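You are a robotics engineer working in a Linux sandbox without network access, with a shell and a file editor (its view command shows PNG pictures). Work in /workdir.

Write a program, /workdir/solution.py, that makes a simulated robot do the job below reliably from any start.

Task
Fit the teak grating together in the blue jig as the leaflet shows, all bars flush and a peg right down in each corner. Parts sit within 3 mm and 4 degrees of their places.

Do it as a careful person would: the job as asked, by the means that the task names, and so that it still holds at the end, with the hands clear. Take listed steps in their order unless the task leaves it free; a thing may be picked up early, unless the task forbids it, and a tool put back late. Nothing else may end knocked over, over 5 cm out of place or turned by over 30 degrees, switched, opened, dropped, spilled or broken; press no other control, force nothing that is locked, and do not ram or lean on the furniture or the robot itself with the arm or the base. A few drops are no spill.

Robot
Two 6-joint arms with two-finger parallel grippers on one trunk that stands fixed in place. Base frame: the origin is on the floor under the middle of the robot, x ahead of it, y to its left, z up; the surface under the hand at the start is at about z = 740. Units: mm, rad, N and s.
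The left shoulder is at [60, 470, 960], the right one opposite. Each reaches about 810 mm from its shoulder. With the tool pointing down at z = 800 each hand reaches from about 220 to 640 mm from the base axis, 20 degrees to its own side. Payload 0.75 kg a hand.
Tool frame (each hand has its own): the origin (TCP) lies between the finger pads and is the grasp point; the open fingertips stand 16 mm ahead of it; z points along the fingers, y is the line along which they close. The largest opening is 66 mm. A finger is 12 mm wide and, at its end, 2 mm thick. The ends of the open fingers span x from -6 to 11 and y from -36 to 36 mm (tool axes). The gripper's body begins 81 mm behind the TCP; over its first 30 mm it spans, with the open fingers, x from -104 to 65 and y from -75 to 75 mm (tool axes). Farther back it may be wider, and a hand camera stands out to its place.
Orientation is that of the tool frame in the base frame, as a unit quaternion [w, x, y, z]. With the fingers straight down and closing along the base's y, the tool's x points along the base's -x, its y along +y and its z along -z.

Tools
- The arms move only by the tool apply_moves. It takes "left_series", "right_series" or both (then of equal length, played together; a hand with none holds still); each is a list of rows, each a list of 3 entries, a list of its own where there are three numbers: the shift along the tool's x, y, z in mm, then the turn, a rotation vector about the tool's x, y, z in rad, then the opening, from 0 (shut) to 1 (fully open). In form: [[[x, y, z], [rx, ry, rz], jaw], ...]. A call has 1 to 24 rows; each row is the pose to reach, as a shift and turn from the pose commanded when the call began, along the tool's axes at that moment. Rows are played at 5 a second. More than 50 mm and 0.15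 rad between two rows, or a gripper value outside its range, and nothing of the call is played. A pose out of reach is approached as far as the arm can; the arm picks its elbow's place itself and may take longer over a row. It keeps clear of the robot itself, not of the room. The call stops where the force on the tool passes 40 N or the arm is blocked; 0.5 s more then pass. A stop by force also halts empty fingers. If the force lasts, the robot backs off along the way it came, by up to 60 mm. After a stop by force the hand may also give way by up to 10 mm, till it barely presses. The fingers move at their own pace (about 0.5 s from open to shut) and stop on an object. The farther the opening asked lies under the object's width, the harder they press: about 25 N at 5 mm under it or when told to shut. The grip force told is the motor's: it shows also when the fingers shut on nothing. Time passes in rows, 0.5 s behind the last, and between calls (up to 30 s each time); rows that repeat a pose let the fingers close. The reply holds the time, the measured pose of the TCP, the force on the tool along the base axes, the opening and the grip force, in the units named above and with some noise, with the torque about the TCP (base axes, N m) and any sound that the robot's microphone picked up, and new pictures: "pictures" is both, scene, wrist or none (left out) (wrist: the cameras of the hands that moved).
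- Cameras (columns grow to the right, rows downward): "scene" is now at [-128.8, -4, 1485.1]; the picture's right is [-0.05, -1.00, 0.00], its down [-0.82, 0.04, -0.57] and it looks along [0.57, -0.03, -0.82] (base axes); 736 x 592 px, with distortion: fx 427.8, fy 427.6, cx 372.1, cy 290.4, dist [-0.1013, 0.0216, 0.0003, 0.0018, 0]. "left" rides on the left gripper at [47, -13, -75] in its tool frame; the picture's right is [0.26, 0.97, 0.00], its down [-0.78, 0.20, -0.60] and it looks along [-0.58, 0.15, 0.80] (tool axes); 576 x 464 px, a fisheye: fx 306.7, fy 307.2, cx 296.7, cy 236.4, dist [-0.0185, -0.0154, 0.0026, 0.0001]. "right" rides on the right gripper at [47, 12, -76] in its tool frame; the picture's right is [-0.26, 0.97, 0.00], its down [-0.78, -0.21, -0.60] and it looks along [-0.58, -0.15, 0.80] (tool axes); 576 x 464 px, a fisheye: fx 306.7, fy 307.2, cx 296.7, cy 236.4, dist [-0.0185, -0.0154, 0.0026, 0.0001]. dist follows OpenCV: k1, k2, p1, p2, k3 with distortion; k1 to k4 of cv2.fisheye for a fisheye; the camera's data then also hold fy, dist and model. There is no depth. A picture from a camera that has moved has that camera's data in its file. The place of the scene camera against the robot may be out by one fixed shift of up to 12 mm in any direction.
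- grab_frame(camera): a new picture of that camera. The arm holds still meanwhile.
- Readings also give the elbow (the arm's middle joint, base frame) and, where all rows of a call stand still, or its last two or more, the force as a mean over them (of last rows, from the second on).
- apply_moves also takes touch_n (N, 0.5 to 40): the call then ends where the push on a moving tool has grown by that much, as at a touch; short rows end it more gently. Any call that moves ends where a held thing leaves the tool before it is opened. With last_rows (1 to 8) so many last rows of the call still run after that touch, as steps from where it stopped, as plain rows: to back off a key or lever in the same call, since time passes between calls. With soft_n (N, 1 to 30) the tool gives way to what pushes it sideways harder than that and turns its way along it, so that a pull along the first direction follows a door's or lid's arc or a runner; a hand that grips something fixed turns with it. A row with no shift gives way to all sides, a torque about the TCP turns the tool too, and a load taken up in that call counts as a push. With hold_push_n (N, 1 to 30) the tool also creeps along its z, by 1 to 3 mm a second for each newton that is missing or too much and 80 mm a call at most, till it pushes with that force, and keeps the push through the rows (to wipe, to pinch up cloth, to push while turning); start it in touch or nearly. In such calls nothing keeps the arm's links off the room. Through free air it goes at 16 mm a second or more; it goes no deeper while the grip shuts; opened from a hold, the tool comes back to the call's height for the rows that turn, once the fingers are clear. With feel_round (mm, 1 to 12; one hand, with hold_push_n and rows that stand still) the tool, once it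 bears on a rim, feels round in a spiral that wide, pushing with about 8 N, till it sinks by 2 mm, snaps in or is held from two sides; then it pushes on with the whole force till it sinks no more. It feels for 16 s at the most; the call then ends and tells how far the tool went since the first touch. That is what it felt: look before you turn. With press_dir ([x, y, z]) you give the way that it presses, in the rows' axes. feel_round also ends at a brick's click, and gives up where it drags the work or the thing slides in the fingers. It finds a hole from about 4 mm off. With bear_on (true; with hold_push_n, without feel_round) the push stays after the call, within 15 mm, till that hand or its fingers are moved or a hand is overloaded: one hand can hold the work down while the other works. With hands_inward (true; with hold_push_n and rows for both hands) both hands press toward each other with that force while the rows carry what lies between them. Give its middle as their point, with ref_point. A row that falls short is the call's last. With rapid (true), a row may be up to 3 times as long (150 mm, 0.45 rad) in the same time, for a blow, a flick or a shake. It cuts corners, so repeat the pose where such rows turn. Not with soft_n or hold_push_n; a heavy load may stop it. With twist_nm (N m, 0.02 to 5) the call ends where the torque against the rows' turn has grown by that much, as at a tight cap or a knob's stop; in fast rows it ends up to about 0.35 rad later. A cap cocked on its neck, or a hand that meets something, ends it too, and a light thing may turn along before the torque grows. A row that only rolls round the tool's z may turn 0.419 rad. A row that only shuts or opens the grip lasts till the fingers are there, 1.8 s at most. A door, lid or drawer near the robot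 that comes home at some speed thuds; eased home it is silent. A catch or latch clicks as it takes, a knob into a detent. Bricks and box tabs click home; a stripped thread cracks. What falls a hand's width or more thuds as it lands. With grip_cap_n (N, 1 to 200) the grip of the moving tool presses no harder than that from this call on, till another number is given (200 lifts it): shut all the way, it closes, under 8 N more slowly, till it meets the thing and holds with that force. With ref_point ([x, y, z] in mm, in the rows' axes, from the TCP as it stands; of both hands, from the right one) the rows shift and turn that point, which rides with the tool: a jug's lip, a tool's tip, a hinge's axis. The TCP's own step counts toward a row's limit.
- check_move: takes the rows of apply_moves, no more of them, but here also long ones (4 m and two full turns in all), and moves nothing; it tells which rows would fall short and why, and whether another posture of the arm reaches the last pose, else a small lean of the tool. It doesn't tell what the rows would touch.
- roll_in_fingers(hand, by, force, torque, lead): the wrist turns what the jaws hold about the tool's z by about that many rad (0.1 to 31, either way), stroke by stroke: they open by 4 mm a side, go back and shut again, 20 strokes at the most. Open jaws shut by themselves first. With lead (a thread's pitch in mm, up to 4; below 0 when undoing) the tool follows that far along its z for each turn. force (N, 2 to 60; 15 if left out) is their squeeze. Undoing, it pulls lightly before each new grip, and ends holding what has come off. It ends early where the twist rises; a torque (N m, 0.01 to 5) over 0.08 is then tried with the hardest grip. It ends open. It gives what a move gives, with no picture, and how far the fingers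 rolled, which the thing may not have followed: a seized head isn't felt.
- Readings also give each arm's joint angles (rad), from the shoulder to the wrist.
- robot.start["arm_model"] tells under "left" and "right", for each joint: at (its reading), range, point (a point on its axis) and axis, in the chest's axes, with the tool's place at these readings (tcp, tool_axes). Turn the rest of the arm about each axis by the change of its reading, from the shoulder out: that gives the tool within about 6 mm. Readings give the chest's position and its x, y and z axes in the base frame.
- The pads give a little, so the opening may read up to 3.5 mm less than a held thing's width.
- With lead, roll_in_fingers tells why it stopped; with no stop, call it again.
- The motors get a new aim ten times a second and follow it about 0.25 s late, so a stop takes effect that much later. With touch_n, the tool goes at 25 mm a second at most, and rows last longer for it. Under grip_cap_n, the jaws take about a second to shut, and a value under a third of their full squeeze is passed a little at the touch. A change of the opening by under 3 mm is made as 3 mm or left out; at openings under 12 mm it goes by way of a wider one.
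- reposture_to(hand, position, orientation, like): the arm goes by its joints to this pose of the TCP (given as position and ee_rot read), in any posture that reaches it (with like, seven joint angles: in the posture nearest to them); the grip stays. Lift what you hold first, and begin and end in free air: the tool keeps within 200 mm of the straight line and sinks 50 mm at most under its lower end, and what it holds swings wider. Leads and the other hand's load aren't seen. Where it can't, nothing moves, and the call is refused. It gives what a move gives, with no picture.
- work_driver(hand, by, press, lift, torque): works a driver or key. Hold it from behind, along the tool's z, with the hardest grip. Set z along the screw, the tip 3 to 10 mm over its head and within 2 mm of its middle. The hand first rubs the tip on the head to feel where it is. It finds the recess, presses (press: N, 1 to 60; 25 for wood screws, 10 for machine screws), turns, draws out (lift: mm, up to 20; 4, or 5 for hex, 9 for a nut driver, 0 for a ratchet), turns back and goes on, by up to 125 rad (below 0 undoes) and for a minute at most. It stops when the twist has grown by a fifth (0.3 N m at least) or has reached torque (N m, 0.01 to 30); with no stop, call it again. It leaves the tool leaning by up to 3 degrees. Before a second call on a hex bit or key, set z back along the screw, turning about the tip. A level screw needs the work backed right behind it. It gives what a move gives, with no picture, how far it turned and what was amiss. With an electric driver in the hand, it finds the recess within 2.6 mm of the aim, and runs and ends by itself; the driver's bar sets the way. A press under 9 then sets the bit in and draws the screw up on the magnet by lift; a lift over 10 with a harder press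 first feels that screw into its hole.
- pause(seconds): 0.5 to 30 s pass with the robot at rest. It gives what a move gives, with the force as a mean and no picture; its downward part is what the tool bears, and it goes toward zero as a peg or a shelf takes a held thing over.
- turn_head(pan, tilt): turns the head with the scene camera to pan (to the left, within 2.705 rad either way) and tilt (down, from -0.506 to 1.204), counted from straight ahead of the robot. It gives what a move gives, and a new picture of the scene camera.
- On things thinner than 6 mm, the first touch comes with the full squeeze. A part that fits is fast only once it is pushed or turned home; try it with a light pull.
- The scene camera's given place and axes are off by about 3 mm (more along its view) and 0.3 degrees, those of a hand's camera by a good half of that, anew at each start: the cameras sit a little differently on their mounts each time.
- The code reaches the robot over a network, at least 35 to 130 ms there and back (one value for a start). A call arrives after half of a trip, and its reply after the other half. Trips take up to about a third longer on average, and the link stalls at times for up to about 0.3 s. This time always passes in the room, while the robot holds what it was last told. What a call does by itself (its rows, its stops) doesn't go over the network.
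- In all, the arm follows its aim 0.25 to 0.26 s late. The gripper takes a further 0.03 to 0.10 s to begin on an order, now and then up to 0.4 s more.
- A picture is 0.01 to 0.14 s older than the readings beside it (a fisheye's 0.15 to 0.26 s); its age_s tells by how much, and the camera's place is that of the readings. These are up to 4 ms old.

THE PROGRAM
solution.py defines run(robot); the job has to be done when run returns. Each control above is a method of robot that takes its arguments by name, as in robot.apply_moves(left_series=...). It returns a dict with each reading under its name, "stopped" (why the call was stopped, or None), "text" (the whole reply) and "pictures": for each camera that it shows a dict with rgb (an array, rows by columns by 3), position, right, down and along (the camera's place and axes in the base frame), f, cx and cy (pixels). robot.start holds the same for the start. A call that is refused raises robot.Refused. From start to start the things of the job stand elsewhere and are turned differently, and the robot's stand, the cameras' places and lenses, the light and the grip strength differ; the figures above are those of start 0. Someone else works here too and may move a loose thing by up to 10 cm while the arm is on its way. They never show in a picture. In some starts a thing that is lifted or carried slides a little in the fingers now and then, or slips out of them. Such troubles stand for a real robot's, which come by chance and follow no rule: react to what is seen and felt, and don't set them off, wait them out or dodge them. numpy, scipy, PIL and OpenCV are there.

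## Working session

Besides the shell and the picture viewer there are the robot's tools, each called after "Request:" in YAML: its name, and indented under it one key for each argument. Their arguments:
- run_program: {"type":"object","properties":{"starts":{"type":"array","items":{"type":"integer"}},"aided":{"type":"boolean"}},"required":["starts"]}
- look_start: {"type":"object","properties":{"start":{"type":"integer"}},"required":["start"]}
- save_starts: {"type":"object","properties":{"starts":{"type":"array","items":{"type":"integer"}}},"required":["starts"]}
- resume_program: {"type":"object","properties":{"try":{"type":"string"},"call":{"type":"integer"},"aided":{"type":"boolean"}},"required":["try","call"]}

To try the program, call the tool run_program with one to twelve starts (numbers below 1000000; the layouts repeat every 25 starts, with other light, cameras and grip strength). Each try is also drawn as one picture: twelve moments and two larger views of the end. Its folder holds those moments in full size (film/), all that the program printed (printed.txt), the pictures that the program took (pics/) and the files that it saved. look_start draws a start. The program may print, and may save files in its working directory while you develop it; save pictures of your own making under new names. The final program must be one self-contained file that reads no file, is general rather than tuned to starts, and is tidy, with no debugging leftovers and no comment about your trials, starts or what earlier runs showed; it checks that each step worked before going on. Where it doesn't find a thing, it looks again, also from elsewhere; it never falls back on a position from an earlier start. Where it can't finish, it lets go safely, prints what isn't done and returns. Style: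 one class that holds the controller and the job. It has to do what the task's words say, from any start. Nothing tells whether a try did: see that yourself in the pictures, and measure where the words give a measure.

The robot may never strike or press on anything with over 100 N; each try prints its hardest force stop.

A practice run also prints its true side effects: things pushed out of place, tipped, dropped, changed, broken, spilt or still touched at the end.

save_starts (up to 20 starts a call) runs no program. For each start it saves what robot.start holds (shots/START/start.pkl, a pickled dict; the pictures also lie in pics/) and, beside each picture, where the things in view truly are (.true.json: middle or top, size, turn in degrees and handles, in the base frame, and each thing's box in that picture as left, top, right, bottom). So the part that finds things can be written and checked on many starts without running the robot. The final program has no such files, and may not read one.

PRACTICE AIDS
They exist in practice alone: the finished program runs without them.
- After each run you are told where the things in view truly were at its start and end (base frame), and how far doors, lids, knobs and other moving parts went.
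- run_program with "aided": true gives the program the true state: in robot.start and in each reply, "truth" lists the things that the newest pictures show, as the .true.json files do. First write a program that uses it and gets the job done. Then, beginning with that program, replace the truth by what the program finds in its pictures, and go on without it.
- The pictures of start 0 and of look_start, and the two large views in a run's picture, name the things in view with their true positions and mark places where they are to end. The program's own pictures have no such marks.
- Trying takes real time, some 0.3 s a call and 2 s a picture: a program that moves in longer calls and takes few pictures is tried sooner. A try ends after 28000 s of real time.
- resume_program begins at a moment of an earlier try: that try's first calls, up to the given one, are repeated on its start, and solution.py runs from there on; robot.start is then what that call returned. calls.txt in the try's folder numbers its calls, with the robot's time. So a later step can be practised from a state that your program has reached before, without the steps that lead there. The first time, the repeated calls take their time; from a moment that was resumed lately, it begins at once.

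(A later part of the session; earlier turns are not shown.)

```bash
cd /workdir && sed -n 200,620p solution.py
```

```text
def jig_model():
    """The plate, long along x, with its fences and guide blocks, and the peg rack before it."""
    guides = [((154.3 * s, 0), (8, 96)) for s in (-1, 1)]
    guides += [((100 * s, 104.3 * t), (25, 8)) for s in (-1, 1) for t in (-1, 1)]
    guides += [((100 * s, 50 * t), (11, 15.7)) for s in (-1, 1) for t in (-1, 0, 1)]
    solids = [block((0, 0), (166, 116), 0, PLATE), block((0, 168), (100, 14), 0, PLATE)]
    solids += [block(*guide, PLATE, PLATE + 8, (2, 2)) for guide in guides]
    return model(solids, [BLUE] + [PALE] * (len(solids) - 1))


def bar_model(length, width):
    """Along x. Long bars have their teeth up, short ones down."""
    reach, up = (100, 1) if length > 200 else (50, -1)
    solids = [block((0, 0), (length / 2, width / 2), -BAR_HEIGHT / 2, 0)]
    solids += [block((x, 0), (15.6, width / 2), 0, BAR_HEIGHT / 2, (1.3, 0))
               for x in range(-reach, reach + 1, 50)]
    flip = np.array([1, up, up])
    bar = model([(edges * flip, normals * flip) for edges, normals in solids], [TEAK] * len(solids))
    bar.half = np.array([length, width, BAR_HEIGHT]) / 2
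    return bar


def peg_model():
    """Along z."""
    angles = np.arange(16) * np.pi / 8
    around = np.c_[np.cos(angles), np.sin(angles), 0 * angles]
    rings = [around * (PEG_RADIUS - inset) + [0, 0, end * (PEG_LENGTH / 2 - back)]
             for end, inset, back in ((-1, 1, 0), (-1, 0, 1), (1, 0, 1), (1, 1, 0))]
    peg = model([solid(rings)], [OAK], np.r_[around[:8], [[0, 0, 1]]])
    peg.half = np.array([PEG_RADIUS, PEG_RADIUS, PEG_LENGTH / 2])
    return peg


MODELS = {"jig": jig_model(), "peg": peg_model(),
          "long frame rail": bar_model(292, 30), "long bearer": bar_model(292, 18),
          "short frame rail": bar_model(192, 30), "cross slat": bar_model(192, 18)}
BARS = [kind for kind in MODELS if kind not in ("jig", "peg")]


def thing(kind, pose):
    return Record(kind=kind, model=MODELS[kind], pose=pose)


def lying(kind, plane, roll):
    """Pose of a bar that lies on the plane, rolled from upright by so many quarter turns."""
    rolled = turn(0, roll * np.pi / 2)
    return plane @ shift(z=abs(rolled[2, :3]) @ MODELS[kind].half) @ rolled


def leaflet_steps():
    """Kind and pose in the jig of every part, in the order of assembly."""
    level, across = PLATE + BAR_HEIGHT / 2, turn(2, np.pi / 2)
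    steps = [("long frame rail", shift(0, y, level)) for y in (-81, 81)]
    steps += [("long bearer", shift(0, y, level)) for y in (-25, 25)]
    steps += [("short frame rail", shift(x, 0, level) @ across) for x in (131, -131)]
    steps += [("cross slat", shift(x, 0, level) @ across) for x in (75, 25, -25, -75)]
    return steps + [("peg", shift(x, y, PLATE + PEG_LENGTH / 2))
                    for y in (-81, 81) for x in (131, -131)]


# ---------------------------------------------------------------------------- pictures

POSE_SPREAD = np.array([0.7, 0.7, 0.7, 0.003, 0.003, 0.003])  # of a calibrated hand camera
COARSE, MEDIUM, FINE = (24, 16, 10, 6, 4, 3), (12, 8, 5, 3, 3), (6, 4, 3)  # pixels to seek edges in


def make_view(picture):
    """A picture with its lens and pose, and how far each pixel lies from the black robot."""
    rgb = picture["rgb"].astype(np.float32)
    smooth = cv2.GaussianBlur(rgb, (0, 0), 1.2)
    red, green, blue = np.moveaxis(smooth, 2, 0)
    value = smooth.max(2)
    dark = (value < 0.36 * np.percentile(value, 85)) & (red < 1.22 * green + 2) & (blue < 1.45 * red + 4)
    dark = cv2.morphologyEx(dark.astype(np.uint8), cv2.MORPH_OPEN, np.ones((7, 7), np.uint8))
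    pose = shift(*picture["position"])
    axes = np.array([picture["right"], picture["down"], picture["along"]], float).T
    pose[:3, :3] = Rotation.from_matrix(axes).as_matrix()
    return Record(rgb=rgb, pose=pose, fisheye=picture["model"] == "fisheye",
                  focal=np.array([picture["f"], picture["fy"]]), dist=np.array(picture["dist"], float),
                  centre=np.array([picture["cx"], picture["cy"]]),
                  clear=cv2.distanceTransform(np.pad(1 - dark, 1), cv2.DIST_L2, 3)[1:-1, 1:-1])


def project(view, points):
    """Pixels of points in the base frame; what lies behind the camera lands far outside."""
    local, k = carry(inverse(view.pose), points), view.dist
    if view.fisheye:
        radius = np.maximum(np.hypot(local[..., 0], local[..., 1]), 1e-9)
        angle = np.arctan2(radius, local[..., 2])
        bent = angle * np.polyval([*k[::-1], 1], np.minimum(angle ** 2, 2))
        return local[..., :2] * (bent / radius)[..., None] * view.focal + view.centre
    x, y = np.moveaxis(local[..., :2] / np.maximum(local[..., 2:], 1e-3), -1, 0)
    r2 = np.minimum(x * x + y * y, 3)
    gain = np.polyval([k[4], k[1], k[0], 1], r2)
    return np.stack([x * gain + 2 * k[2] * x * y + k[3] * (r2 + 2 * x * x),
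                     y * gain + 2 * k[3] * x * y + k[2] * (r2 + 2 * y * y)], -1) * view.focal + view.centre


def rays(view, pixels):
    """Directions in the base frame through a list of pixels."""
    flat = (pixels - view.centre) / view.focal
    if view.fisheye:
        angle = bent = np.linalg.norm(flat, axis=1, keepdims=True)
        for _ in range(6):
            angle = bent / np.polyval([*view.dist[::-1], 1], np.minimum(angle ** 2, 2))
        local = np.c_[unit(flat) * np.sin(angle), np.cos(angle)]
    else:
        flat = cv2.undistortPoints(flat[:, None], np.eye(3), view.dist)[:, 0]
        local = unit(np.c_[flat, np.ones(len(flat))])
    return local @ view.pose[:3, :3].T


def sample(image, pixels):
    """The image at a two-dimensional array of pixels; zero outside it."""
    return cv2.remap(image, np.clip(pixels, -9, 9999).astype(np.float32), None, cv2.INTER_LINEAR)


def chroma(rgb):
    logs = np.log(rgb + 6)
    return logs[..., ::2] - logs[..., 1:2]


def cast(scene, origin, directions):
    """Range, material, index and levelness of what each ray meets first; else the pale table."""
    nearest, level = np.full(len(directions), np.inf), np.ones(len(directions))
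    material, index = np.full(len(directions), PALE), np.full(len(directions), -1)
    for i, item in enumerate(scene):
        axes = item.pose[:3, :3] @ item.model.axes.T
        slabs = item.model.slabs - (origin - item.pose[:3, 3]) @ axes
        rate = 1 / (directions @ axes + 1e-12)
        a, b = slabs[:, 0].min(0) * rate, slabs[:, 1].max(0) * rate
        near = np.flatnonzero(np.maximum(np.minimum(a, b).max(1), 0) < np.maximum(a, b).min(1))
        a, b = slabs[:, 0] * rate[near, None], slabs[:, 1] * rate[near, None]
        faces = np.minimum(a, b)
        enter, leave = faces.max(2), np.maximum(a, b).min(2)
        enter[(enter >= leave) | (enter <= 0)] = np.inf
        hit = np.flatnonzero(enter.min(1) < nearest[near])
        ray, first = near[hit], enter[hit].argmin(1)
        nearest[ray], material[ray], index[ray] = enter[hit, first], item.model.materials[first], i
        level[ray] = abs(axes[2, faces[hit, first].argmax(1)])
    return nearest, material, index, level


def outline(view, scene, item, spacing, shading=True):
    """Points on the item's edges where the camera should see another material or a side in shade."""
    shape, eye = item.model, carry(inverse(item.pose), view.pose[:3, 3])
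    facing = np.einsum("ejk,ek->ej", shape.normals, eye - shape.edges[:, 0]) > 0
    upward, shading = shape.normals @ item.pose[2, :3], shading and shape.materials[0] == TEAK
    crease = shading & facing.all(1) & (upward.max(1) > 0.6) & (upward.min(1) < 0.4)
    outward = (shape.normals * np.where(crease[:, None] & (upward > 0.6), -1, 1)[..., None]).sum(1)
    edge = np.flatnonzero((facing[:, 0] != facing[:, 1]) | crease)
    a, b = shape.edges[edge, 0], shape.edges[edge, 1]
    closest = np.linalg.norm(np.array([a, b, (a + b) / 2]) - eye, axis=2).min(0)
    counts = np.round(np.linalg.norm(b - a, axis=1) / closest * view.focal[0] / spacing).astype(int)
    if not counts.any():
        return None
    edge, a, b = (np.repeat(values, counts, 0) for values in (edge, a, b))
    local = a + (b - a) * np.concatenate([(np.arange(n) + 0.5) / n for n in counts if n])[:, None]
    pixel, ahead, outside = project(view, carry(item.pose, np.array(
        [local, local + 0.5 * unit(b - a), local + 0.3 * outward[edge]])))
    normal = unit((ahead - pixel)[:, ::-1] * [1, -1])
    normal *= np.sign(((outside - pixel) * normal).sum(1))[:, None]
    distance = np.linalg.norm(local - eye, axis=1)
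    own, spans = shape.edge_material[edge], (local @ shape.axes.T)[:, None]
    within = ((spans > shape.slabs[:, 0] - 0.01) & (spans < shape.slabs[:, 1] + 0.01)).all(2)
    seam = (within & (shape.materials == own[:, None])).sum(1) > 1
    keep = ~seam & (sample(view.clear, pixel[None])[0] > 4)
    keep &= np.linalg.norm(ahead - pixel, axis=1) * distance > 0.1 * view.focal[0]
    if not keep.any():
        return None
    own, local, pixel, normal, distance = (v[keep] for v in (own, local, pixel, normal, distance))
    probes = rays(view, np.concatenate([pixel + step * normal for step in (2.2, 3.8, -2.2)]))
    ranges, material, index, level = (v.reshape(3, -1) for v in cast(scene, view.pose[:3, 3], probes))
    me = [other is item for other in scene].index(True)
    shaded = shading & (material[0] == own) & (level[:2].max(0) < 0.4) & (level[2] > 0.6)
    keep = (shaded | (material[0] != own)) & (material[1] == material[0]) & (material[2] == own) & (index[2] == me)
    keep &= (ranges[0] > distance - np.where(index[0] == me, 8, 2)) & (ranges[2] > distance - 25)
    if not keep.any():
        return None
    contrast = CHROMA[own] - CHROMA[material[0]]
    weights = contrast @ [[1, -1, 0], [0, -1, 1]] / ((contrast ** 2).sum(1)[:, None] + 1e-9)
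    weights[shaded] = 1 / (3 * SHADE)
    return Record(view=view, item=item, local=local[keep], pixel=pixel[keep], normal=normal[keep],
                  weights=weights[keep], shaded=shaded[keep], lit=level[2, keep] > 0.6,
                  under_hand=distance[keep] < 130)


def steepest(profiles):
    """Where each profile rises most, in samples from its middle."""
    rise = np.diff(profiles, axis=1)
    rise = np.maximum(rise - 0.25 * rise.max(1, keepdims=True), 0) + 1e-9
    return rise @ (np.arange(rise.shape[1]) - (rise.shape[1] - 1) / 2) / rise.sum(1)


def seek_edges(contour, reach):
    """Looks across each contour point for the expected change of colour."""
    view, steps, rows = contour.view, np.arange(-reach - 4, reach + 5), np.arange(len(contour.pixel))
    lines = contour.pixel[:, None] + steps[:, None] * contour.normal[:, None]
    along = (contour.normal[:, ::-1] * [-1, 1])[:, None]
    colours = sum(sample(view.rgb, lines + k * along) for k in (-1.2, 0, 1.2)) / 3
    free = sample(view.clear, lines) > 2
    likeness = np.einsum("nsk,nk->ns", np.log(colours + 6), contour.weights)

    def at(values, k):
        return values[:, 4 + k:len(steps) - 4 + k]
    change = sum(at(likeness, -k) - at(likeness, k) for k in (1, 2, 3)) / 3
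    change *= at(free, -3) & at(free, 0) & at(free, 3)
    either = contour.shaded & contour.under_hand  # in the hand's shadow a top may be the darker face
    change[either] = abs(change[either])
    best = (np.minimum(change, 1 + 0.2 * change) * (1 - 0.35 * (steps[4:-4] / reach) ** 2)).argmax(1)
    near = colours[rows[:, None], best[:, None] + np.arange(1, 8)]
    inner, outer = unit(near[:, :2].mean(1)), unit(near[:, -2:].mean(1))
    alike = (inner * outer).sum(1)[:, None]
    telling = np.where(contour.lit[:, None], outer * alike - inner, outer - inner * alike)
    telling[contour.shaded] = (near[:, -1] - near[:, 0])[contour.shaded]
    offset = best - reach + steepest(np.einsum("nsk,nk->ns", near, telling))
    contour.found = (change[rows, best] > 0.33) & (best > 0) & (best < 2 * reach)
    contour.seen = contour.pixel + contour.normal * offset[:, None]


def misfit(view, points, normals, seen):
    """Pixel error across each edge, and its change with a move of the edge's point."""
    pixels = project(view, points + np.r_[np.zeros((1, 3)), 0.05 * np.eye(3)][:, None])
    across = (pixels * normals).sum(2)
    return (seen * normals).sum(1) - across[0], (across[1:] - across[0]).T / 0.05


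def twist_gradient(frame, points, gradient):
    """Turns a gradient for moves of points into one for a twist of the frame they ride on."""
    gradient = gradient @ frame[:3, :3]
    return np.c_[gradient, np.cross(carry(inverse(frame), points), gradient)]


def freedom(item, spread, frame=None):
    """Lets a fit move the item (or the view) by a twist of the frame, with that prior spread."""
    covariance = np.diag(np.square(spread)) if np.ndim(spread) == 1 else spread
    return Record(item=item, start=item.pose, frame=item.pose if frame is None else frame,
                  prior=np.linalg.inv(covariance + 1e-10 * np.eye(6)), twist=np.zeros(6))


def resting(item, slide, spin):
    """The freedom of a thing that rests on a level surface."""
    return freedom(item, [slide, slide, 0, 0, 0, spin], shift(*item.pose[:3, 3]))


def fit(views, scene, items, freedoms, reaches):
    """Moves what is free until the items' outlines lie on the pictures' edges.

    Each item is told how many of its contour points are in sight and how many were met.
    Returns the information that the pictures hold on the twists.
    """
    twists = np.concatenate([free.twist for free in freedoms])
    prior = np.zeros((len(twists), len(twists)))
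    for k, free in enumerate(freedoms):
        prior[6 * k:6 * k + 6, 6 * k:6 * k + 6] = free.prior
    information = 0 * prior
    for reach in reaches:
        contours = [outline(view, scene, item, 4 if reach < 6 else 6, reach <= 12)
                    for view in views for item in items]
        contours = [contour for contour in contours if contour]
        for contour in contours:
            seek_edges(contour, reach)
        for sharpness in (1, 1.5, 2.5):
            scale = max(0.5, reach / 3 / sharpness)
            information, pull = 0 * prior, -prior @ twists
            for item in items:
                item.in_sight = item.met = 0
            for contour in contours:
                view, points = contour.view, carry(contour.item.pose, contour.local)
                error, gradient = misfit(view, points, contour.normal, contour.seen)
                rows = np.zeros((len(error), len(twists)))
                for k, free in enumerate(freedoms):
                    if free.item is view or free.item is contour.item:
                        rows[:, 6 * k:6 * k + 6] = twist_gradient(
                            free.frame, points, -gradient if free.item is view else gradient)
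                weight = contour.found / (1 + (error / scale) ** 2) ** 2 / (2 * scale) ** 2
                information += rows.T @ (rows * weight[:, None])
                pull += rows.T @ (weight * error)
                contour.item.in_sight += len(error)
                contour.item.met += int((contour.found & (abs(error) < 1.3)).sum())
            twists += np.linalg.solve(information + prior, pull)
            for free, twist in zip(freedoms, twists.reshape(-1, 6)):
                free.item.pose = free.frame @ from_twist(twist) @ inverse(free.frame) @ free.start
    return information


def refine(views, known, free, reaches):
    """Fits one thing to several pictures, each of whose cameras may be a little out."""
    views = [Record(**vars(view)) for view in views]
    cameras = [freedom(view, 1.5 * POSE_SPREAD) for view in views] if len(views) > 1 else []
    fit(views, known + [free.item], [free.item], [free] + cameras, reaches)
    return free.item


def agreement(item):
    """Share of the item's expected contour that the last fit met."""
    return item.met / (item.in_sight + 5)


def convincing(item):
    return item.met > max(0.7 * item.in_sight - 5, 12)


def fit_mount(picture, nominal, opening):
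    """The hand camera's pose in the tool frame, from the outline of the open fingers."""
    view, lines = make_view(picture), []
    for s in (-1, 1):
        far, near = np.array([[x, s * (opening / 2 + 0.07), FINGER_TIP] for x in (-1.43, 8.4)])
        lines += [(far, [-0.356, 0.097 * s, -1], 2, 26, [-1, -3 * s, 0]),
                  (far, [1, 0, 0], 2, 8, [0, -s, 1]),
                  (near + [0, 2.09 * s, 0], [0.2, 0.432 * s, -1], 2, 26, [1, s, 0.5])]
    points, tangents, outward = np.concatenate(
        [[[start + t * np.array(way), way, out] for t in np.linspace(first, last, 8)]
         for start, way, first, last, out in lines]).transpose(1, 0, 2)
    grey, rows = view.rgb.mean(2), np.arange(len(points))
    prior, twist = np.diag([1.5 ** -2] * 3 + [0.003 ** -2] * 3), np.zeros(6)
    view.pose = nominal
    for reach in (20, 16, 12, 8, 6, 4, 3, 3):
        pixel, ahead, outside = project(view, np.array(
            [points, points + 0.3 * tangents, points + 0.2 * outward]))
        normal = unit((ahead - pixel)[:, ::-1] * [1, -1])
        normal *= np.sign(((outside - pixel) * normal).sum(1))[:, None]
        shades = sample(grey, pixel[:, None] + np.arange(-reach - 3, reach + 4)[:, None] * normal[:, None])
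        rise = np.log((shades[:, 5:-1] + 10) / (shades[:, 1:-5] + 10))
        best = rise.argmax(1)
        offset = best - reach + steepest(shades[rows[:, None], best[:, None] + np.arange(7)])
        error, gradient = misfit(view, points, normal, pixel + normal * offset[:, None])
        gradient = twist_gradient(nominal, points, -gradient)
        weight = 4 * (rise.max(1) > 0.6) / (1 + (error / max(0.5, reach / 3)) ** 2) ** 2
        twist += np.linalg.solve(gradient.T @ (gradient * weight[:, None]) + prior,
                                 gradient.T @ (weight * error) - prior @ twist)
        view.pose = nominal @ from_twist(twist)
    return view.pose, np.mean(abs(error) < 1)


# ---------------------------------------------------------------------------- searching the table

CELL = 2.0
GRID_START = np.array([150.0, -760.0])
GRID = np.stack(np.meshgrid(np.arange(400), np.arange(760), indexing="ij"), -1) * CELL + GRID_START


def from_above(view, image, z):
    """The image laid onto the table's grid at height z; rows run along x, columns along y."""
    return sample(image, project(view, np.dstack([GRID, np.broadcast_to(z, GRID.shape[:2])])))


def likeness(view, material):
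    """Per pixel 0 for the pale table and 1 for the material, whatever the colour cast."""
    colours = chroma(cv2.GaussianBlur(view.rgb, (0, 0), 0.6))
    bright = view.rgb[..., 1] > np.percentile(view.rgb[..., 1], 75)
    contrast = CHROMA[material] - CHROMA[PALE]
    share = (colours - np.median(colours[bright], axis=0)) @ contrast / (contrast @ contrast)
    return np.where(view.clear > 1, share, 0).astype(np.float32)


def find_jig(view):
    blue = (from_above(view, likeness(view, BLUE), TABLE + PLATE) > 0.55).astype(np.uint8)
    blue = cv2.morphologyEx(blue, cv2.MORPH_OPEN, np.ones((3, 3), np.uint8))
    _, labels, stats, _ = cv2.connectedComponentsWithStats(blue)
    for label in 1 + np.argsort(-stats[1:, cv2.CC_STAT_AREA])[:3]:
        centre, size, angle = cv2.minAreaRect(GRID[labels == label].astype(np.float32))
        yaw = np.radians(angle + 90 * (size[0] < size[1])) % np.pi
        jig = thing("jig", shift(*centre, TABLE) @ turn(2, yaw))
        fit([view], [jig], [jig], [resting(jig, 20, 0.1)], (8, 5, 3, 3))
        if jig.met > 30 and agreement(jig) > 0.5:
            return jig
    return None


def find_leaflet(view, jig):
    """A box that fills the room of the white leaflet, which leans back behind the jig."""
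    offset = GRID - jig.pose[:2, 3]
    white = from_above(view, likeness(view, BLUE), TABLE) > 0.2
    white &= (offset[..., 0] > 135) & (abs(offset[..., 1]) < 450)
    white = cv2.morphologyEx(white.astype(np.uint8), cv2.MORPH_OPEN, np.ones((5, 5), np.uint8))
    count, labels, stats, _ = cv2.connectedComponentsWithStats(white)
    if count < 2 or stats[1:, cv2.CC_STAT_AREA].max() < 3000:
        return shift(*jig.pose[:3, 3] + [140, 0, 0]) @ turn(1, 0.5) @ shift(100, 0, 120), np.array([100, 260, 220])
    white = labels == 1 + stats[1:, cv2.CC_STAT_AREA].argmax()
    columns = np.flatnonzero(white.any(0))
    front = GRID[white.argmax(0)[columns], columns]
    slope = np.median(front[20:, 0] - front[:-20, 0]) / (20 * CELL)
    depth = front[:, 0] - slope * front[:, 1]
    ends = front[abs(depth - np.median(depth)) < 12][[0, -1]]
    face = shift(*ends.mean(0), TABLE) @ turn(2, -np.arctan(slope)) @ turn(1, 0.5)
    return face @ shift(100, 0, 120), np.array([100, np.linalg.norm(ends[1] - ends[0]) / 2 + 15, 220])


def oblongs(evidence, sizes, turns, least):
    """Places where an oblong of one of the sizes stands out: score, size and pose, best first."""
    side, found = int(np.hypot(*evidence.shape)), []
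    for yaw in np.arange(turns) * np.pi / turns:
        # The map is turned so that an oblong of this heading runs along its columns.
        axes = turn(2, yaw)[:2, :2]
        origin = np.array(evidence.shape) / 2 - axes @ [side / 2, side / 2]
        turned = cv2.warpAffine(evidence, np.c_[axes[::-1, ::-1], origin[::-1]], (side, side),
                                flags=cv2.INTER_LINEAR | cv2.WARP_INVERSE_MAP)
        for size in sizes:
            length, width = (int(extent / CELL) | 1 for extent in size)
            strip, cap = (cv2.blur(np.maximum(turned, 0), shape) for shape in ((3, length), (width, 3)))
            rim = sum(np.roll(strip, s * (width // 2 + 4), 1) + np.roll(cap, s * (length // 2 + 4), 0)
                      for s in (-1, 1))
            score = cv2.blur(turned, (width, length)) - 0.35 * rim
            peaks = (score > least) & (score == cv2.dilate(score, np.ones((11, 7), np.uint8)))
            found += [(score[tuple(cell)], size,
                       shift(*GRID_START + CELL * (origin + axes @ cell)) @ turn(2, yaw))
                      for cell in np.argwhere(peaks)]
    return sorted(found, key=lambda match: -match[0])


def surface(known, points):
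    """Height of the table, or of the known things on it, at the points (x, y)."""
    eye, flat = np.array([500, 0, 1e6]), points.reshape(-1, 2)
    directions = unit(np.c_[flat, np.full(len(flat), TABLE)] - eye)
    heights = eye[2] + cast(known, eye, directions)[0] * directions[:, 2]
    return np.maximum(heights, TABLE).reshape(points.shape[:-1])


def settled(kind, place, known):
```

```bash
cd /workdir && sed -n 620,1010p solution.py
```

```text
def settled(kind, place, known):
    """The plane on which a bar would come to rest if let down at that place."""
    reach, slopes = MODELS[kind].half[0] - 3, np.linspace(-0.4, 0.4, 81)
    along = np.linspace(-reach, reach, 61)
    heights = surface(known, place[:2, 3] + along[:, None] * place[:2, 0])
    middles = (heights - slopes[:, None] * along).max(1)
    return shift(z=middles.min()) @ place @ turn(1, -np.arctan(slopes[middles.argmin()]))


def overlaps(item, others):
    """Whether much of the item's long axis runs through the others."""
    axis = np.eye(3)[item.model.half.argmax()] * (item.model.half - 4)
    spine = carry(item.pose, np.linspace(-1, 1, 31)[:, None] * axis)
    return np.mean(gaps(spine, boxes_of(others), -np.inf) < 1) > 0.3


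def teak_marks(view, known):
    """Per pixel: how surely it shows no teak, and how surely teak of no known thing."""
    teak = np.clip(2.5 * (likeness(view, TEAK) - 0.15), 0, 1)
    pixels = np.indices(teak.shape)[::-1].reshape(2, -1).T.astype(float)
    expected = (cast(known, view.pose[:3, 3], rays(view, pixels))[1] == TEAK).reshape(teak.shape)
    expected = cv2.dilate(expected.astype(np.uint8), np.ones((7, 7) if view.fisheye else (3, 3)))
    return np.dstack([(1 - teak) * (view.clear > 2), teak * (1 - expected)]).astype(np.float32)


def fit_bar(views, kinds, place, known):
    """The bar, of whichever kind and on whichever face, that best fits at about that place."""
    guesses, several = [], len(views) > 1
    level, tilting = [6, 6, 0, 0, 0, 0.04], [6, 6, 5, 0.25, 0.05, 0.04]
    trials = [(level, 0, 0, 0)] + [(tilting, 0, sink, cant) for sink in (0, 8) for cant in (0, 0.5)]
    trials += [(tilting, slide, 0, 0) for slide in (-14, 14, -28, 28)]
    for spread, slide, sink, cant in trials if several else trials[:1]:
        plane = shift(z=-sink) @ settled(kinds[0], place @ shift(slide), known)
        for kind, roll in product(kinds, cant + np.arange(4 if several else 1)):
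            bar = thing(kind, lying(kind, plane, roll))
            free = freedom(bar, spread, bar.pose @ turn(0, -roll * np.pi / 2))
            guesses.append(refine(views, known, free, COARSE[1:] if several else (4, 3, 3)))
        if max(map(agreement, guesses)) > 0.82 or max(bar.met for bar in guesses) < 30:
            break
    return max(guesses, key=agreement)


def find_bars(views, kinds, known):
    """Finds bars of these kinds, best match first.

    One view serves for bars upright on the table; several also tell how they lie, and on what.
    """
    if not kinds:
        return []
    marks, layers, floor = [teak_marks(view, known) for view in views], [], surface(known, GRID)
    several = len(views) > 1
    for z in TABLE + np.arange(7, 57 if several else 15, 7):
        none, new = np.max([from_above(view, mark, z) for view, mark in zip(views, marks)], 0).transpose(2, 0, 1)
        none = np.maximum(none, z < floor)
        layers.append((1 - none) * new - 0.3 * several * none)
    teak = np.minimum(layers[1:], layers[:-1]).max(0)
    if several:
        teak *= np.min([np.linalg.norm(GRID - view.pose[:2, 3], axis=2) for view in views], axis=0) < 340
    bars, left, failures = [], list(kinds), []
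    for _, (length, _), place in oblongs(teak, {(2 * MODELS[kind].half[0], 22) for kind in kinds}, 60,
                                         0.12 if several else 0.25):
        wanted = [kind for kind in sorted(set(left)) if 2 * MODELS[kind].half[0] == length]
        middle = place[:2, 3] + np.linspace(-80, 80, 9)[:, None] * place[:2, 0]
        fresh = len(failures) < 8 and all(abs(middle - other).max() > 9 for other in failures)
        if wanted and fresh and np.mean(surface(bars, middle) > TABLE + 1) < 0.3:
            bar = fit_bar(views, wanted, place, known + bars)
            if bar.met > 20 * len(views) and agreement(bar) > 0.55 + 0.1 * several and not overlaps(bar, known + bars):
                bars.append(bar)
                left.remove(bar.kind)
            else:
                failures.append(middle)
    return bars


def oak_marks(view):
    """Per pixel up to 1 where a small thing is yellower than its surroundings, but not teak."""
    oak, teak = likeness(view, OAK), likeness(view, TEAK)
    reddish = cv2.dilate((teak > 0.15 + 0.42 * np.maximum(oak, 0)).astype(np.uint8), np.ones((3, 3)))
    ground = cv2.medianBlur((np.clip(oak + 1, 0.9, 2) * 120).astype(np.uint8), 61) / 120 - 1
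    return (np.clip(2.5 * (oak - np.minimum(ground, 0.4)), 0, 1) * (1 - reddish)).astype(np.float32)


def peg_guesses(views, floor):
    """Poses of pegs that might stand or lie on the floor, from where the views agree on oak."""
    levels = []
    for z in (floor + height for height in (PEG_RADIUS, PEG_LENGTH / 2, PEG_LENGTH - 4)):
        total, weights = 0, 0.02
        for view in views:
            seen = from_above(view, np.dstack([oak_marks(view), (view.clear > 2).astype(np.float32)]), z)
            offset = np.linalg.norm(GRID - view.pose[:2, 3], axis=2)
            weight = seen[..., 1] * (150 / np.hypot(offset, view.pose[2, 3] - z)) ** 2
            total, weights = total + weight * np.sqrt(seen[..., 0]), weights + weight
        levels.append(((total / weights) ** 2).astype(np.float32))
    return ([place @ shift(z=PEG_LENGTH / 2) for _, _, place
             in oblongs(np.minimum(levels[1], levels[2]), [(6, 6)], 1, 0.3)[:8]]
            + [place @ shift(z=PEG_RADIUS) @ turn(1, np.pi / 2) for _, _, place
               in oblongs(levels[0], [(26, 6)], 18, 0.3)[:12]])


def find_pegs(views, known):
    """Finds pegs on the table, in the rack or on the known things, best match first."""
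    poses = [shift(z=TABLE) @ pose for pose in peg_guesses(views, TABLE)]
    poses += [shift(z=floor) @ pose for pose in peg_guesses(views, surface(known, GRID))
              for floor in surface(known, pose[None, :2, 3]) if floor > TABLE + 1]
    guesses, pegs = [thing("peg", pose) for pose in poses], []
    for peg in guesses:
        nearest = sorted(views, key=lambda view: np.linalg.norm(view.pose[:3, 3] - peg.pose[:3, 3]))
        refine(nearest[:4], known, resting(peg, 2.5, 0.25), (5, 3, 3) if peg.pose[2, 2] > 0.5 else MEDIUM)
    for peg in sorted(guesses, key=agreement, reverse=True):
        solid_things = [item for item in known + pegs if item.kind != "jig" or peg.pose[2, 2] < 0.5]
        if agreement(peg) > 0.4 and not overlaps(peg, solid_things):
            pegs.append(peg)
    return pegs


# ---------------------------------------------------------------------------- keeping clear


def boxes_of(items):
    """Pose and half size of a box round each solid of the items."""
    boxes = []
    for item in items:
        if item.kind == "peg":
            boxes.append((item.pose, item.model.half))
        else:
            boxes += [(item.pose @ shift(*(low + high) / 2), (high - low) / 2)
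                      for low, high in item.model.slabs]
    return boxes


def gaps(points, boxes, floor=TABLE):
    """Distance of each point from the nearest box or the floor; negative inside."""
    nearest = points[:, 2] - floor
    middle = points.mean(0)
    extent = np.linalg.norm(points - middle, axis=1).max() + 40
    for pose, half in boxes:
        if (abs((middle - pose[:3, 3]) @ pose[:3, :3]) - half).max() < extent:
            nearest = np.minimum(nearest, (abs((points - pose[:3, 3]) @ pose[:3, :3]) - half).max(1))
    return nearest


def cage(low, high, spacing):
    """Points on the surface of a box."""
    ticks = [np.linspace(a, b, int(np.ceil((b - a) / spacing)) + 1) for a, b in zip(low, high)]
    points = np.array(list(product(*ticks)))
    return points[((points == low) | (points == high)).any(1)]


HAND_BODY = np.concatenate([cage((-30, -75, -105), (30, 75, -80), 15),
                            cage((30, -25, -98), (66, 25, -70), 12),
                            cage((-105, -22, -140), (-50, 22, -103), 20),
                            cage((-40, -40, -230), (40, 40, -105), 40)])
ROBOT_BODY = [(shift(0, 0, 700), np.array([178, 640, 150]))]
ROBOT_BODY += [(shift(*shoulder(side)), np.array([90, 90, 110])) for side in (1, -1)]


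def finger_points(opening):
    """Points on both fingers, in the tool frame."""
    return np.array([[x, s * (opening / 2 + y), FINGER_TIP - t]
                     for t in (0, 4, 8, 13, 19, 26, 34, 43, 52, 62, 72, 85) for s in (-1, 1)
                     for x in np.linspace(-1.5 - 0.4 * t, 8.5 + 0.25 * t, 2 + t // 14)
                     for y in (0, min(2.1 + 0.43 * t, 28))])


def stance(side, pose):
    """A pose as the wrist's bearing, range and height, and the hand's yaw, pitch and lean."""
    wrist = pose[:3, 3] - HAND * pose[:3, 2] - shoulder(side)
    yaw, lean, pitch = Rotation.from_matrix((pose @ hand_down(0))[:3, :3]).as_euler("ZXY")
    yaw = (yaw - heading(wrist) + np.pi) % (2 * np.pi) - np.pi
    return np.array([heading(wrist), np.hypot(*wrist[:2]), wrist[2], yaw, -pitch, lean])


def from_stance(side, bearing, distance, height, yaw, pitch, lean):
    wrist = shoulder(side) + [distance * np.cos(bearing), distance * np.sin(bearing), height]
    return shift(*wrist) @ hand_down(bearing + yaw, pitch, lean) @ shift(z=HAND)


def route(side, start, goal, rise, retreat, lead):
    """Poses from start to goal that keep a load level, arched up and toward the shoulder.

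    lead is the share of the way that is covered while the hand rises, and while it sinks.
    """
    first, last, arch = stance(side, start), stance(side, goal), np.array([0, -retreat, rise, 0, 0, 0])
    corners = [first, first + lead * (last - first) + arch, last - lead * (last - first) + arch, last]
    poses = []
    for a, b in zip(corners, corners[1:]):
        length = np.linalg.norm(from_stance(side, *b)[:3, 3] - from_stance(side, *a)[:3, 3])
        bearing, _, _, yaw, pitch, lean = b - a
        count = int(max(length / 28, (abs(bearing + yaw) + np.hypot(pitch, lean)) / 0.085, abs(yaw) / 0.12)) + 1
        poses += [from_stance(side, *point) for point in np.linspace(a, b, count + 1)[1:]]
    return poses


# ---------------------------------------------------------------------------- grips

TIP = shift(3.5, 0, FINGER_TIP)
TIP_CORNER = shift(8.4, 0, FINGER_TIP)  # the lowest point of a hand that is pitched forward
TIPPING_LEAN = 0.79  # as far as the hand's body lets it lean over the table
SWEEP = 36.0  # how far the hand moves sideways to draw a bar over
LEANS = [0.0] + [s * lean for lean in (0.18, 0.34, 0.45) for s in (1, -1)]


def grip(hand, width, play, cost, face=np.eye(4), leans=(0.0,)):
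    """face: the level frame, in the part, of the side it is taken from. hand: the fingertips' pose
    in that frame. play: the open fingers' room on either side."""
    return Record(pose=face @ hand @ inverse(TIP), face=face, width=width, cost=cost, leans=leans,
                  openings=(width + 2 * play, width + 5), leeway=0)


def side_grip(kind, roll, yaw, offset, pitch, cost, depth=9.5):
    """A grip across a bar that lies in that roll, offset from its middle toward the hand's camera."""
    half = MODELS[kind].half
    face = turn(0, -roll * np.pi / 2) @ turn(2, yaw) @ shift(z=half[2 - roll % 2] - 10)
    return grip(shift(10 * pitch - offset, 0, 10 - depth + 1.5 * pitch) @ hand_down(0, pitch),
                2 * half[1 + roll % 2], 6, cost + 2 * pitch, face, LEANS)


def peg_grips():
    """Grips near a peg's top; for one that lies, also across its middle and on its two ends."""
    grips = [grip(shift(z=PEG_LENGTH / 2 - 9) @ hand_down(0, pitch), 2 * PEG_RADIUS, 7, 3 * abs(pitch - 0.2))
             for pitch in (0.2, 0.35, 0.5, 0.65, 0.78, -0.78)]
    grips += [grip(shift(2.5 - 3 * pitch, 0, along) @ hand_down(0, np.pi / 2 - pitch), 2 * PEG_RADIUS, 7,
                   2 + pitch + abs(along) / 8) for pitch in (0, 0.3, 0.55) for along in (0, -10, 10)]
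    return grips + [grip(turn(0, np.pi / 2) @ shift(aside, 0, -depth) @ hand_down(0), PEG_LENGTH, 5,
                         5 - depth + abs(aside) / 2) for aside in (0, -4.5, 4.5) for depth in (2, 0.5)]


def grips_for(kind, rolls):
    """The ways to hold a part, for a bar while it lies in these rolls; pitching the hand gains reach."""
    if kind == "peg":
        return peg_grips()
    half = MODELS[kind].half
    offsets = [(100, 0.3), (50, 0), (0, 0.5)] if half[0] > 100 else [(50, 0), (0, 1.5)]
    grips = [side_grip(kind, roll, yaw, offset, pitch, cost)
             for roll in rolls for yaw in (0, np.pi)[:1 + roll % 2]
             for offset, cost in offsets for pitch in (0.05, 0.25, 0.45, 0.62, 0.75)]
    if half[0] > 100:
        grips += [grip(shift(offset, 3 * np.sin(pitch), 2 + 5 * np.sin(pitch)) @ hand_down(np.pi / 2, pitch),
                       31.2, 4.5, 4 + abs(offset) / 100 + 2 * pitch)
                  for offset in (-100, -50, 0, 50, 100) for pitch in (0.2, 0.45, 0.65, 0.8, 0.9)]
    return grips


def odd_grips(kind):
    """Grips all along a bar, also shallow ones, for when it lies close among other things."""
    reach, solids = MODELS[kind].half[0] * 0.75, boxes_of([thing(kind, np.eye(4))])
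    grips = [side_grip(kind, roll, yaw, offset, pitch, abs(offset - 20) / 40 + 9.5 - depth, depth)
             for roll in range(3) for yaw in (0, np.pi)[:1 + roll % 2] for depth in (9.5, 6.5)
             for offset in np.arange(-reach, reach, 4) for pitch in (0.05, 0.3, 0.55)]
    return [hold for hold in grips if gaps(carry(hold.pose @ TIP, np.array(
        [[0, -hold.width / 2, -3], [0, hold.width / 2, -3]])), solids, -np.inf).max() < 0.1]


def leaning(hold, lean):
    """The tool's pose in a bar that it takes with the hand leant over sideways.

    The lower finger reaches well down the bar's side; the jaws then roll the bar into line.
    """
    pivot = hold.face @ shift(y=-np.sign(lean) * hold.width / 2)
    return pivot @ shift(z=-min(12 * abs(lean), 4.5)) @ turn(0, lean) @ inverse(pivot) @ hold.pose


def roll_of(part):
    """By how many quarter turns a bar lies rolled over, either way."""
    return 0 if part.kind == "peg" else round(abs(heading(part.pose[2, [2, 1]])) / (np.pi / 2))


def tipping(kind, plane, roll):
    """A bar on its edge, halfway to lying on the plane in that roll; it is held from +y."""
    edge = plane @ shift(y=-MODELS[kind].half[1 + roll % 2])
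    return edge @ shift(y=-10) @ turn(0, np.pi / 2 - TIPPING_LEAN) @ inverse(edge) @ lying(kind, plane, roll)


def sweep(release, rest, share=1.0):
    """The sideways move that draws a bar from its edge over to where it rests."""
    return shift(*share * SWEEP * unit((rest - release)[:2, 3]))


def likenesses(kind):
    """The turns that leave a part looking the same."""
    if kind != "peg":
        return [np.eye(4), turn(2, np.pi)]
    return [turn(0, flip) @ turn(2, spin) for flip in (0, np.pi) for spin in np.arange(24) * np.pi / 12]


def distance_from(part, place):
    """How far the worst corner of the part lies from where it would in its place."""
    half = part.model.half * ([0, 0, 1] if part.kind == "peg" else 1)
    corners = np.array(list(product((-1, 1), repeat=3))) * half
    return min(np.linalg.norm(carry(part.pose @ like, corners) - carry(place, corners), axis=1).max()
               for like in likenesses(part.kind))


def ends(kind):
    """The points of a part that decide whether it goes into its place."""
    length, _, height = MODELS[kind].half
    if kind == "peg":
        return np.array([[0, 0, -height]])
    return np.array([[15 - length, 0, 0], [length - 15, 0, 0]])


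# ---------------------------------------------------------------------------- the job

# How far above its place a part first meets what guides it.
ENGAGEMENT = {"long frame rail": 8, "long bearer": 8, "short frame rail": 10, "cross slat": 10, "peg": 20}
TOLERANCE = 2.5  # a part counts as fitted if no corner of it is seen farther from its place
MOST_LEGS, MOST_TROUBLES = 8, 30
DRAG_PRESS = 10.0  # the soft arm is sent this far into a part to press on it with a few newtons
FREE_FALL = 5.0  # a peg is let go this far above its seat
# Offsets, away from the shoulder and across that, for attempts to seat a part. Before each
# series the part is measured anew in front of the jig.
SEAT_OFFSETS = (((0, 0), (-0.7, 0)), ((0, 0), (1.2, 0), (-1.8, 0)), ((0, 1.8), (0, -1.8), (2.5, 0), (-3, 0)))
# How far a held part can lie from its intended grip: shift and turn in the tool frame.
GRIP_SPREAD = np.array([3, 0.4, 3, 0.008, 0.05, 0.008])
JAW_PLAY = np.array([40, 0.6, 25, 0.02, 0.8, 0.02])
# Slides and pivots between the jaws from which the fit of a held part is started.
SLIDES, PIVOTS = (0, -4, 4, -8, 8, -12, 12), (-0.07, 0.07, -0.15, 0.15, -0.3, 0.3)
# Views of the jig and the pegs: aim ahead of and aside from the jig, yaw, pitch, height.
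SURVEY = ((-40, 0, 0, 0.05, 150), (-110, 150, 0.8, -0.25, 150), (0, 60, 0.7, 0.3, 85),
          (-40, 0, -0.8, 0.3, 85), (-160, 50, -0.7, -0.3, 140))
CLOSE_VIEWS = ((0.9, 0, 90), (-0.9, 0, 90), (0, 0.25, 150), (0, -0.25, 150))  # yaw, pitch, height
# Routes through free air, the flattest first: rise, retreat toward the shoulder, lead.
ARCHES = ((0, 0, 0.3), (25, 0, 0.3), (25, 50, 0.3), (60, 30, 0.3), (25, 110, 0.3), (20, 50, 0), (70, 110, 0.3),
          (40, 120, 0), (40, 180, 0.3), (120, 60, 0.3), (80, 0, 0), (120, 180, 0.3), (100, 100, 0), (60, -60, 0.3))
CLEARANCE, HOVER = 18.0, 25.0  # the room wanted on the way, and above where a part is set down
JOINT_STEP = np.array([0.1, 0.12, 0.16, 0.25, 0.2, 0.25])  # between the poses at which a route is checked
HEAD_POSES = (None, (0, 0.9), (0.4, 0.9), (-0.4, 0.9))


class GratingJob:
    """The arms' controller and the job."""

    def __init__(self, robot):
        self.robot = robot
        self.arms = [Record(name=name, side=side, jaw=FULL_OPENING, command=None, held=None,
                            lag=np.zeros((2, 6)), mount=from_twist(CAMERA_MOUNT[name]),
                            errors=np.zeros(len(CALIBRATION_SPREAD)), sightings=[],
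                            covariance=np.diag(CALIBRATION_SPREAD ** 2), correction=np.eye(4))
                     for name, side in (("left", 1), ("right", -1))]
        self.jig = self.area = self.part = None
        self.steps, self.last_seen = leaflet_steps(), {}
        self.loose, self.fitted, self.vacated, self.drags, self.leaflet = [], [], [], [], []
        self.read(robot.start)

    # ------------------------------------------------------------------------ moving

    def read(self, reply):
        self.reply = reply
        for arm in self.arms:
            w, x, y, z = reply[arm.name + "_ee_rot"]
            pose = shift(*reply[arm.name + "_position"])
            pose[:3, :3] = Rotation.from_quat([x, y, z, w]).as_matrix()
            arm.q, arm.opening = backward(arm.side, pose), reply[arm.name + "_width"]

    @staticmethod
    def tool(arm, q=None):
        """Where the tool truly is, or would be at the readings q."""
        return arm.correction @ true_forward(arm.side, arm.q if q is None else q, arm.errors)

    @staticmethod
    def joints_for(arm, pose):
        return true_backward(arm.side, inverse(arm.correction) @ pose, arm.errors)

    def other(self, arm):
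        return self.arms[arm is self.arms[0]]

    def reset_command(self, arm):
        """Makes the commanded pose known again, just where the arm stands."""
        arm.command = np.clip(arm.q + resting_lag(arm.q), JOINT_LOW, JOINT_HIGH)
        pose = forward(arm.side, arm.command)
        x, y, z, w = Rotation.from_matrix(pose[:3, :3]).as_quat().tolist()
        self.read(self.robot.reposture_to(hand=arm.name, position=pose[:3, 3].tolist(),
                                          orientation=[w, x, y, z],
                                          like=self.reply[arm.name + "_joint angles"]))

    def play(self, arm, commands, picture=False, shut_rows=0):
        """Commands the joints through these angles; False if the arm was stopped or held off."""
        rows, last = [], arm.command
        for command in (np.clip(q, JOINT_LOW, JOINT_HIGH) for q in commands):
            probe = difference(forward(arm.side, last + (command - last) / 10), forward(arm.side, last))
            count = int(max(np.linalg.norm(probe[:3]) / 4.0, np.linalg.norm(probe[3:]) / 0.012,
                            abs(command - last).max() / 0.16)) + 1
            rows += list(np.linspace(last, command, count + 1)[1:])
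            last = command
        rows += [last] * (3 if picture else 1)
        while rows:
            batch, rows = rows[:24], rows[24:]
            origin = inverse(forward(arm.side, arm.command))
            twists = [to_twist(origin @ forward(arm.side, q)).tolist() for q in batch]
            series = [[twist[:3], twist[3:], arm.jaw / FULL_OPENING * (row >= shut_rows)]
                      for row, twist in enumerate(twists)]
```

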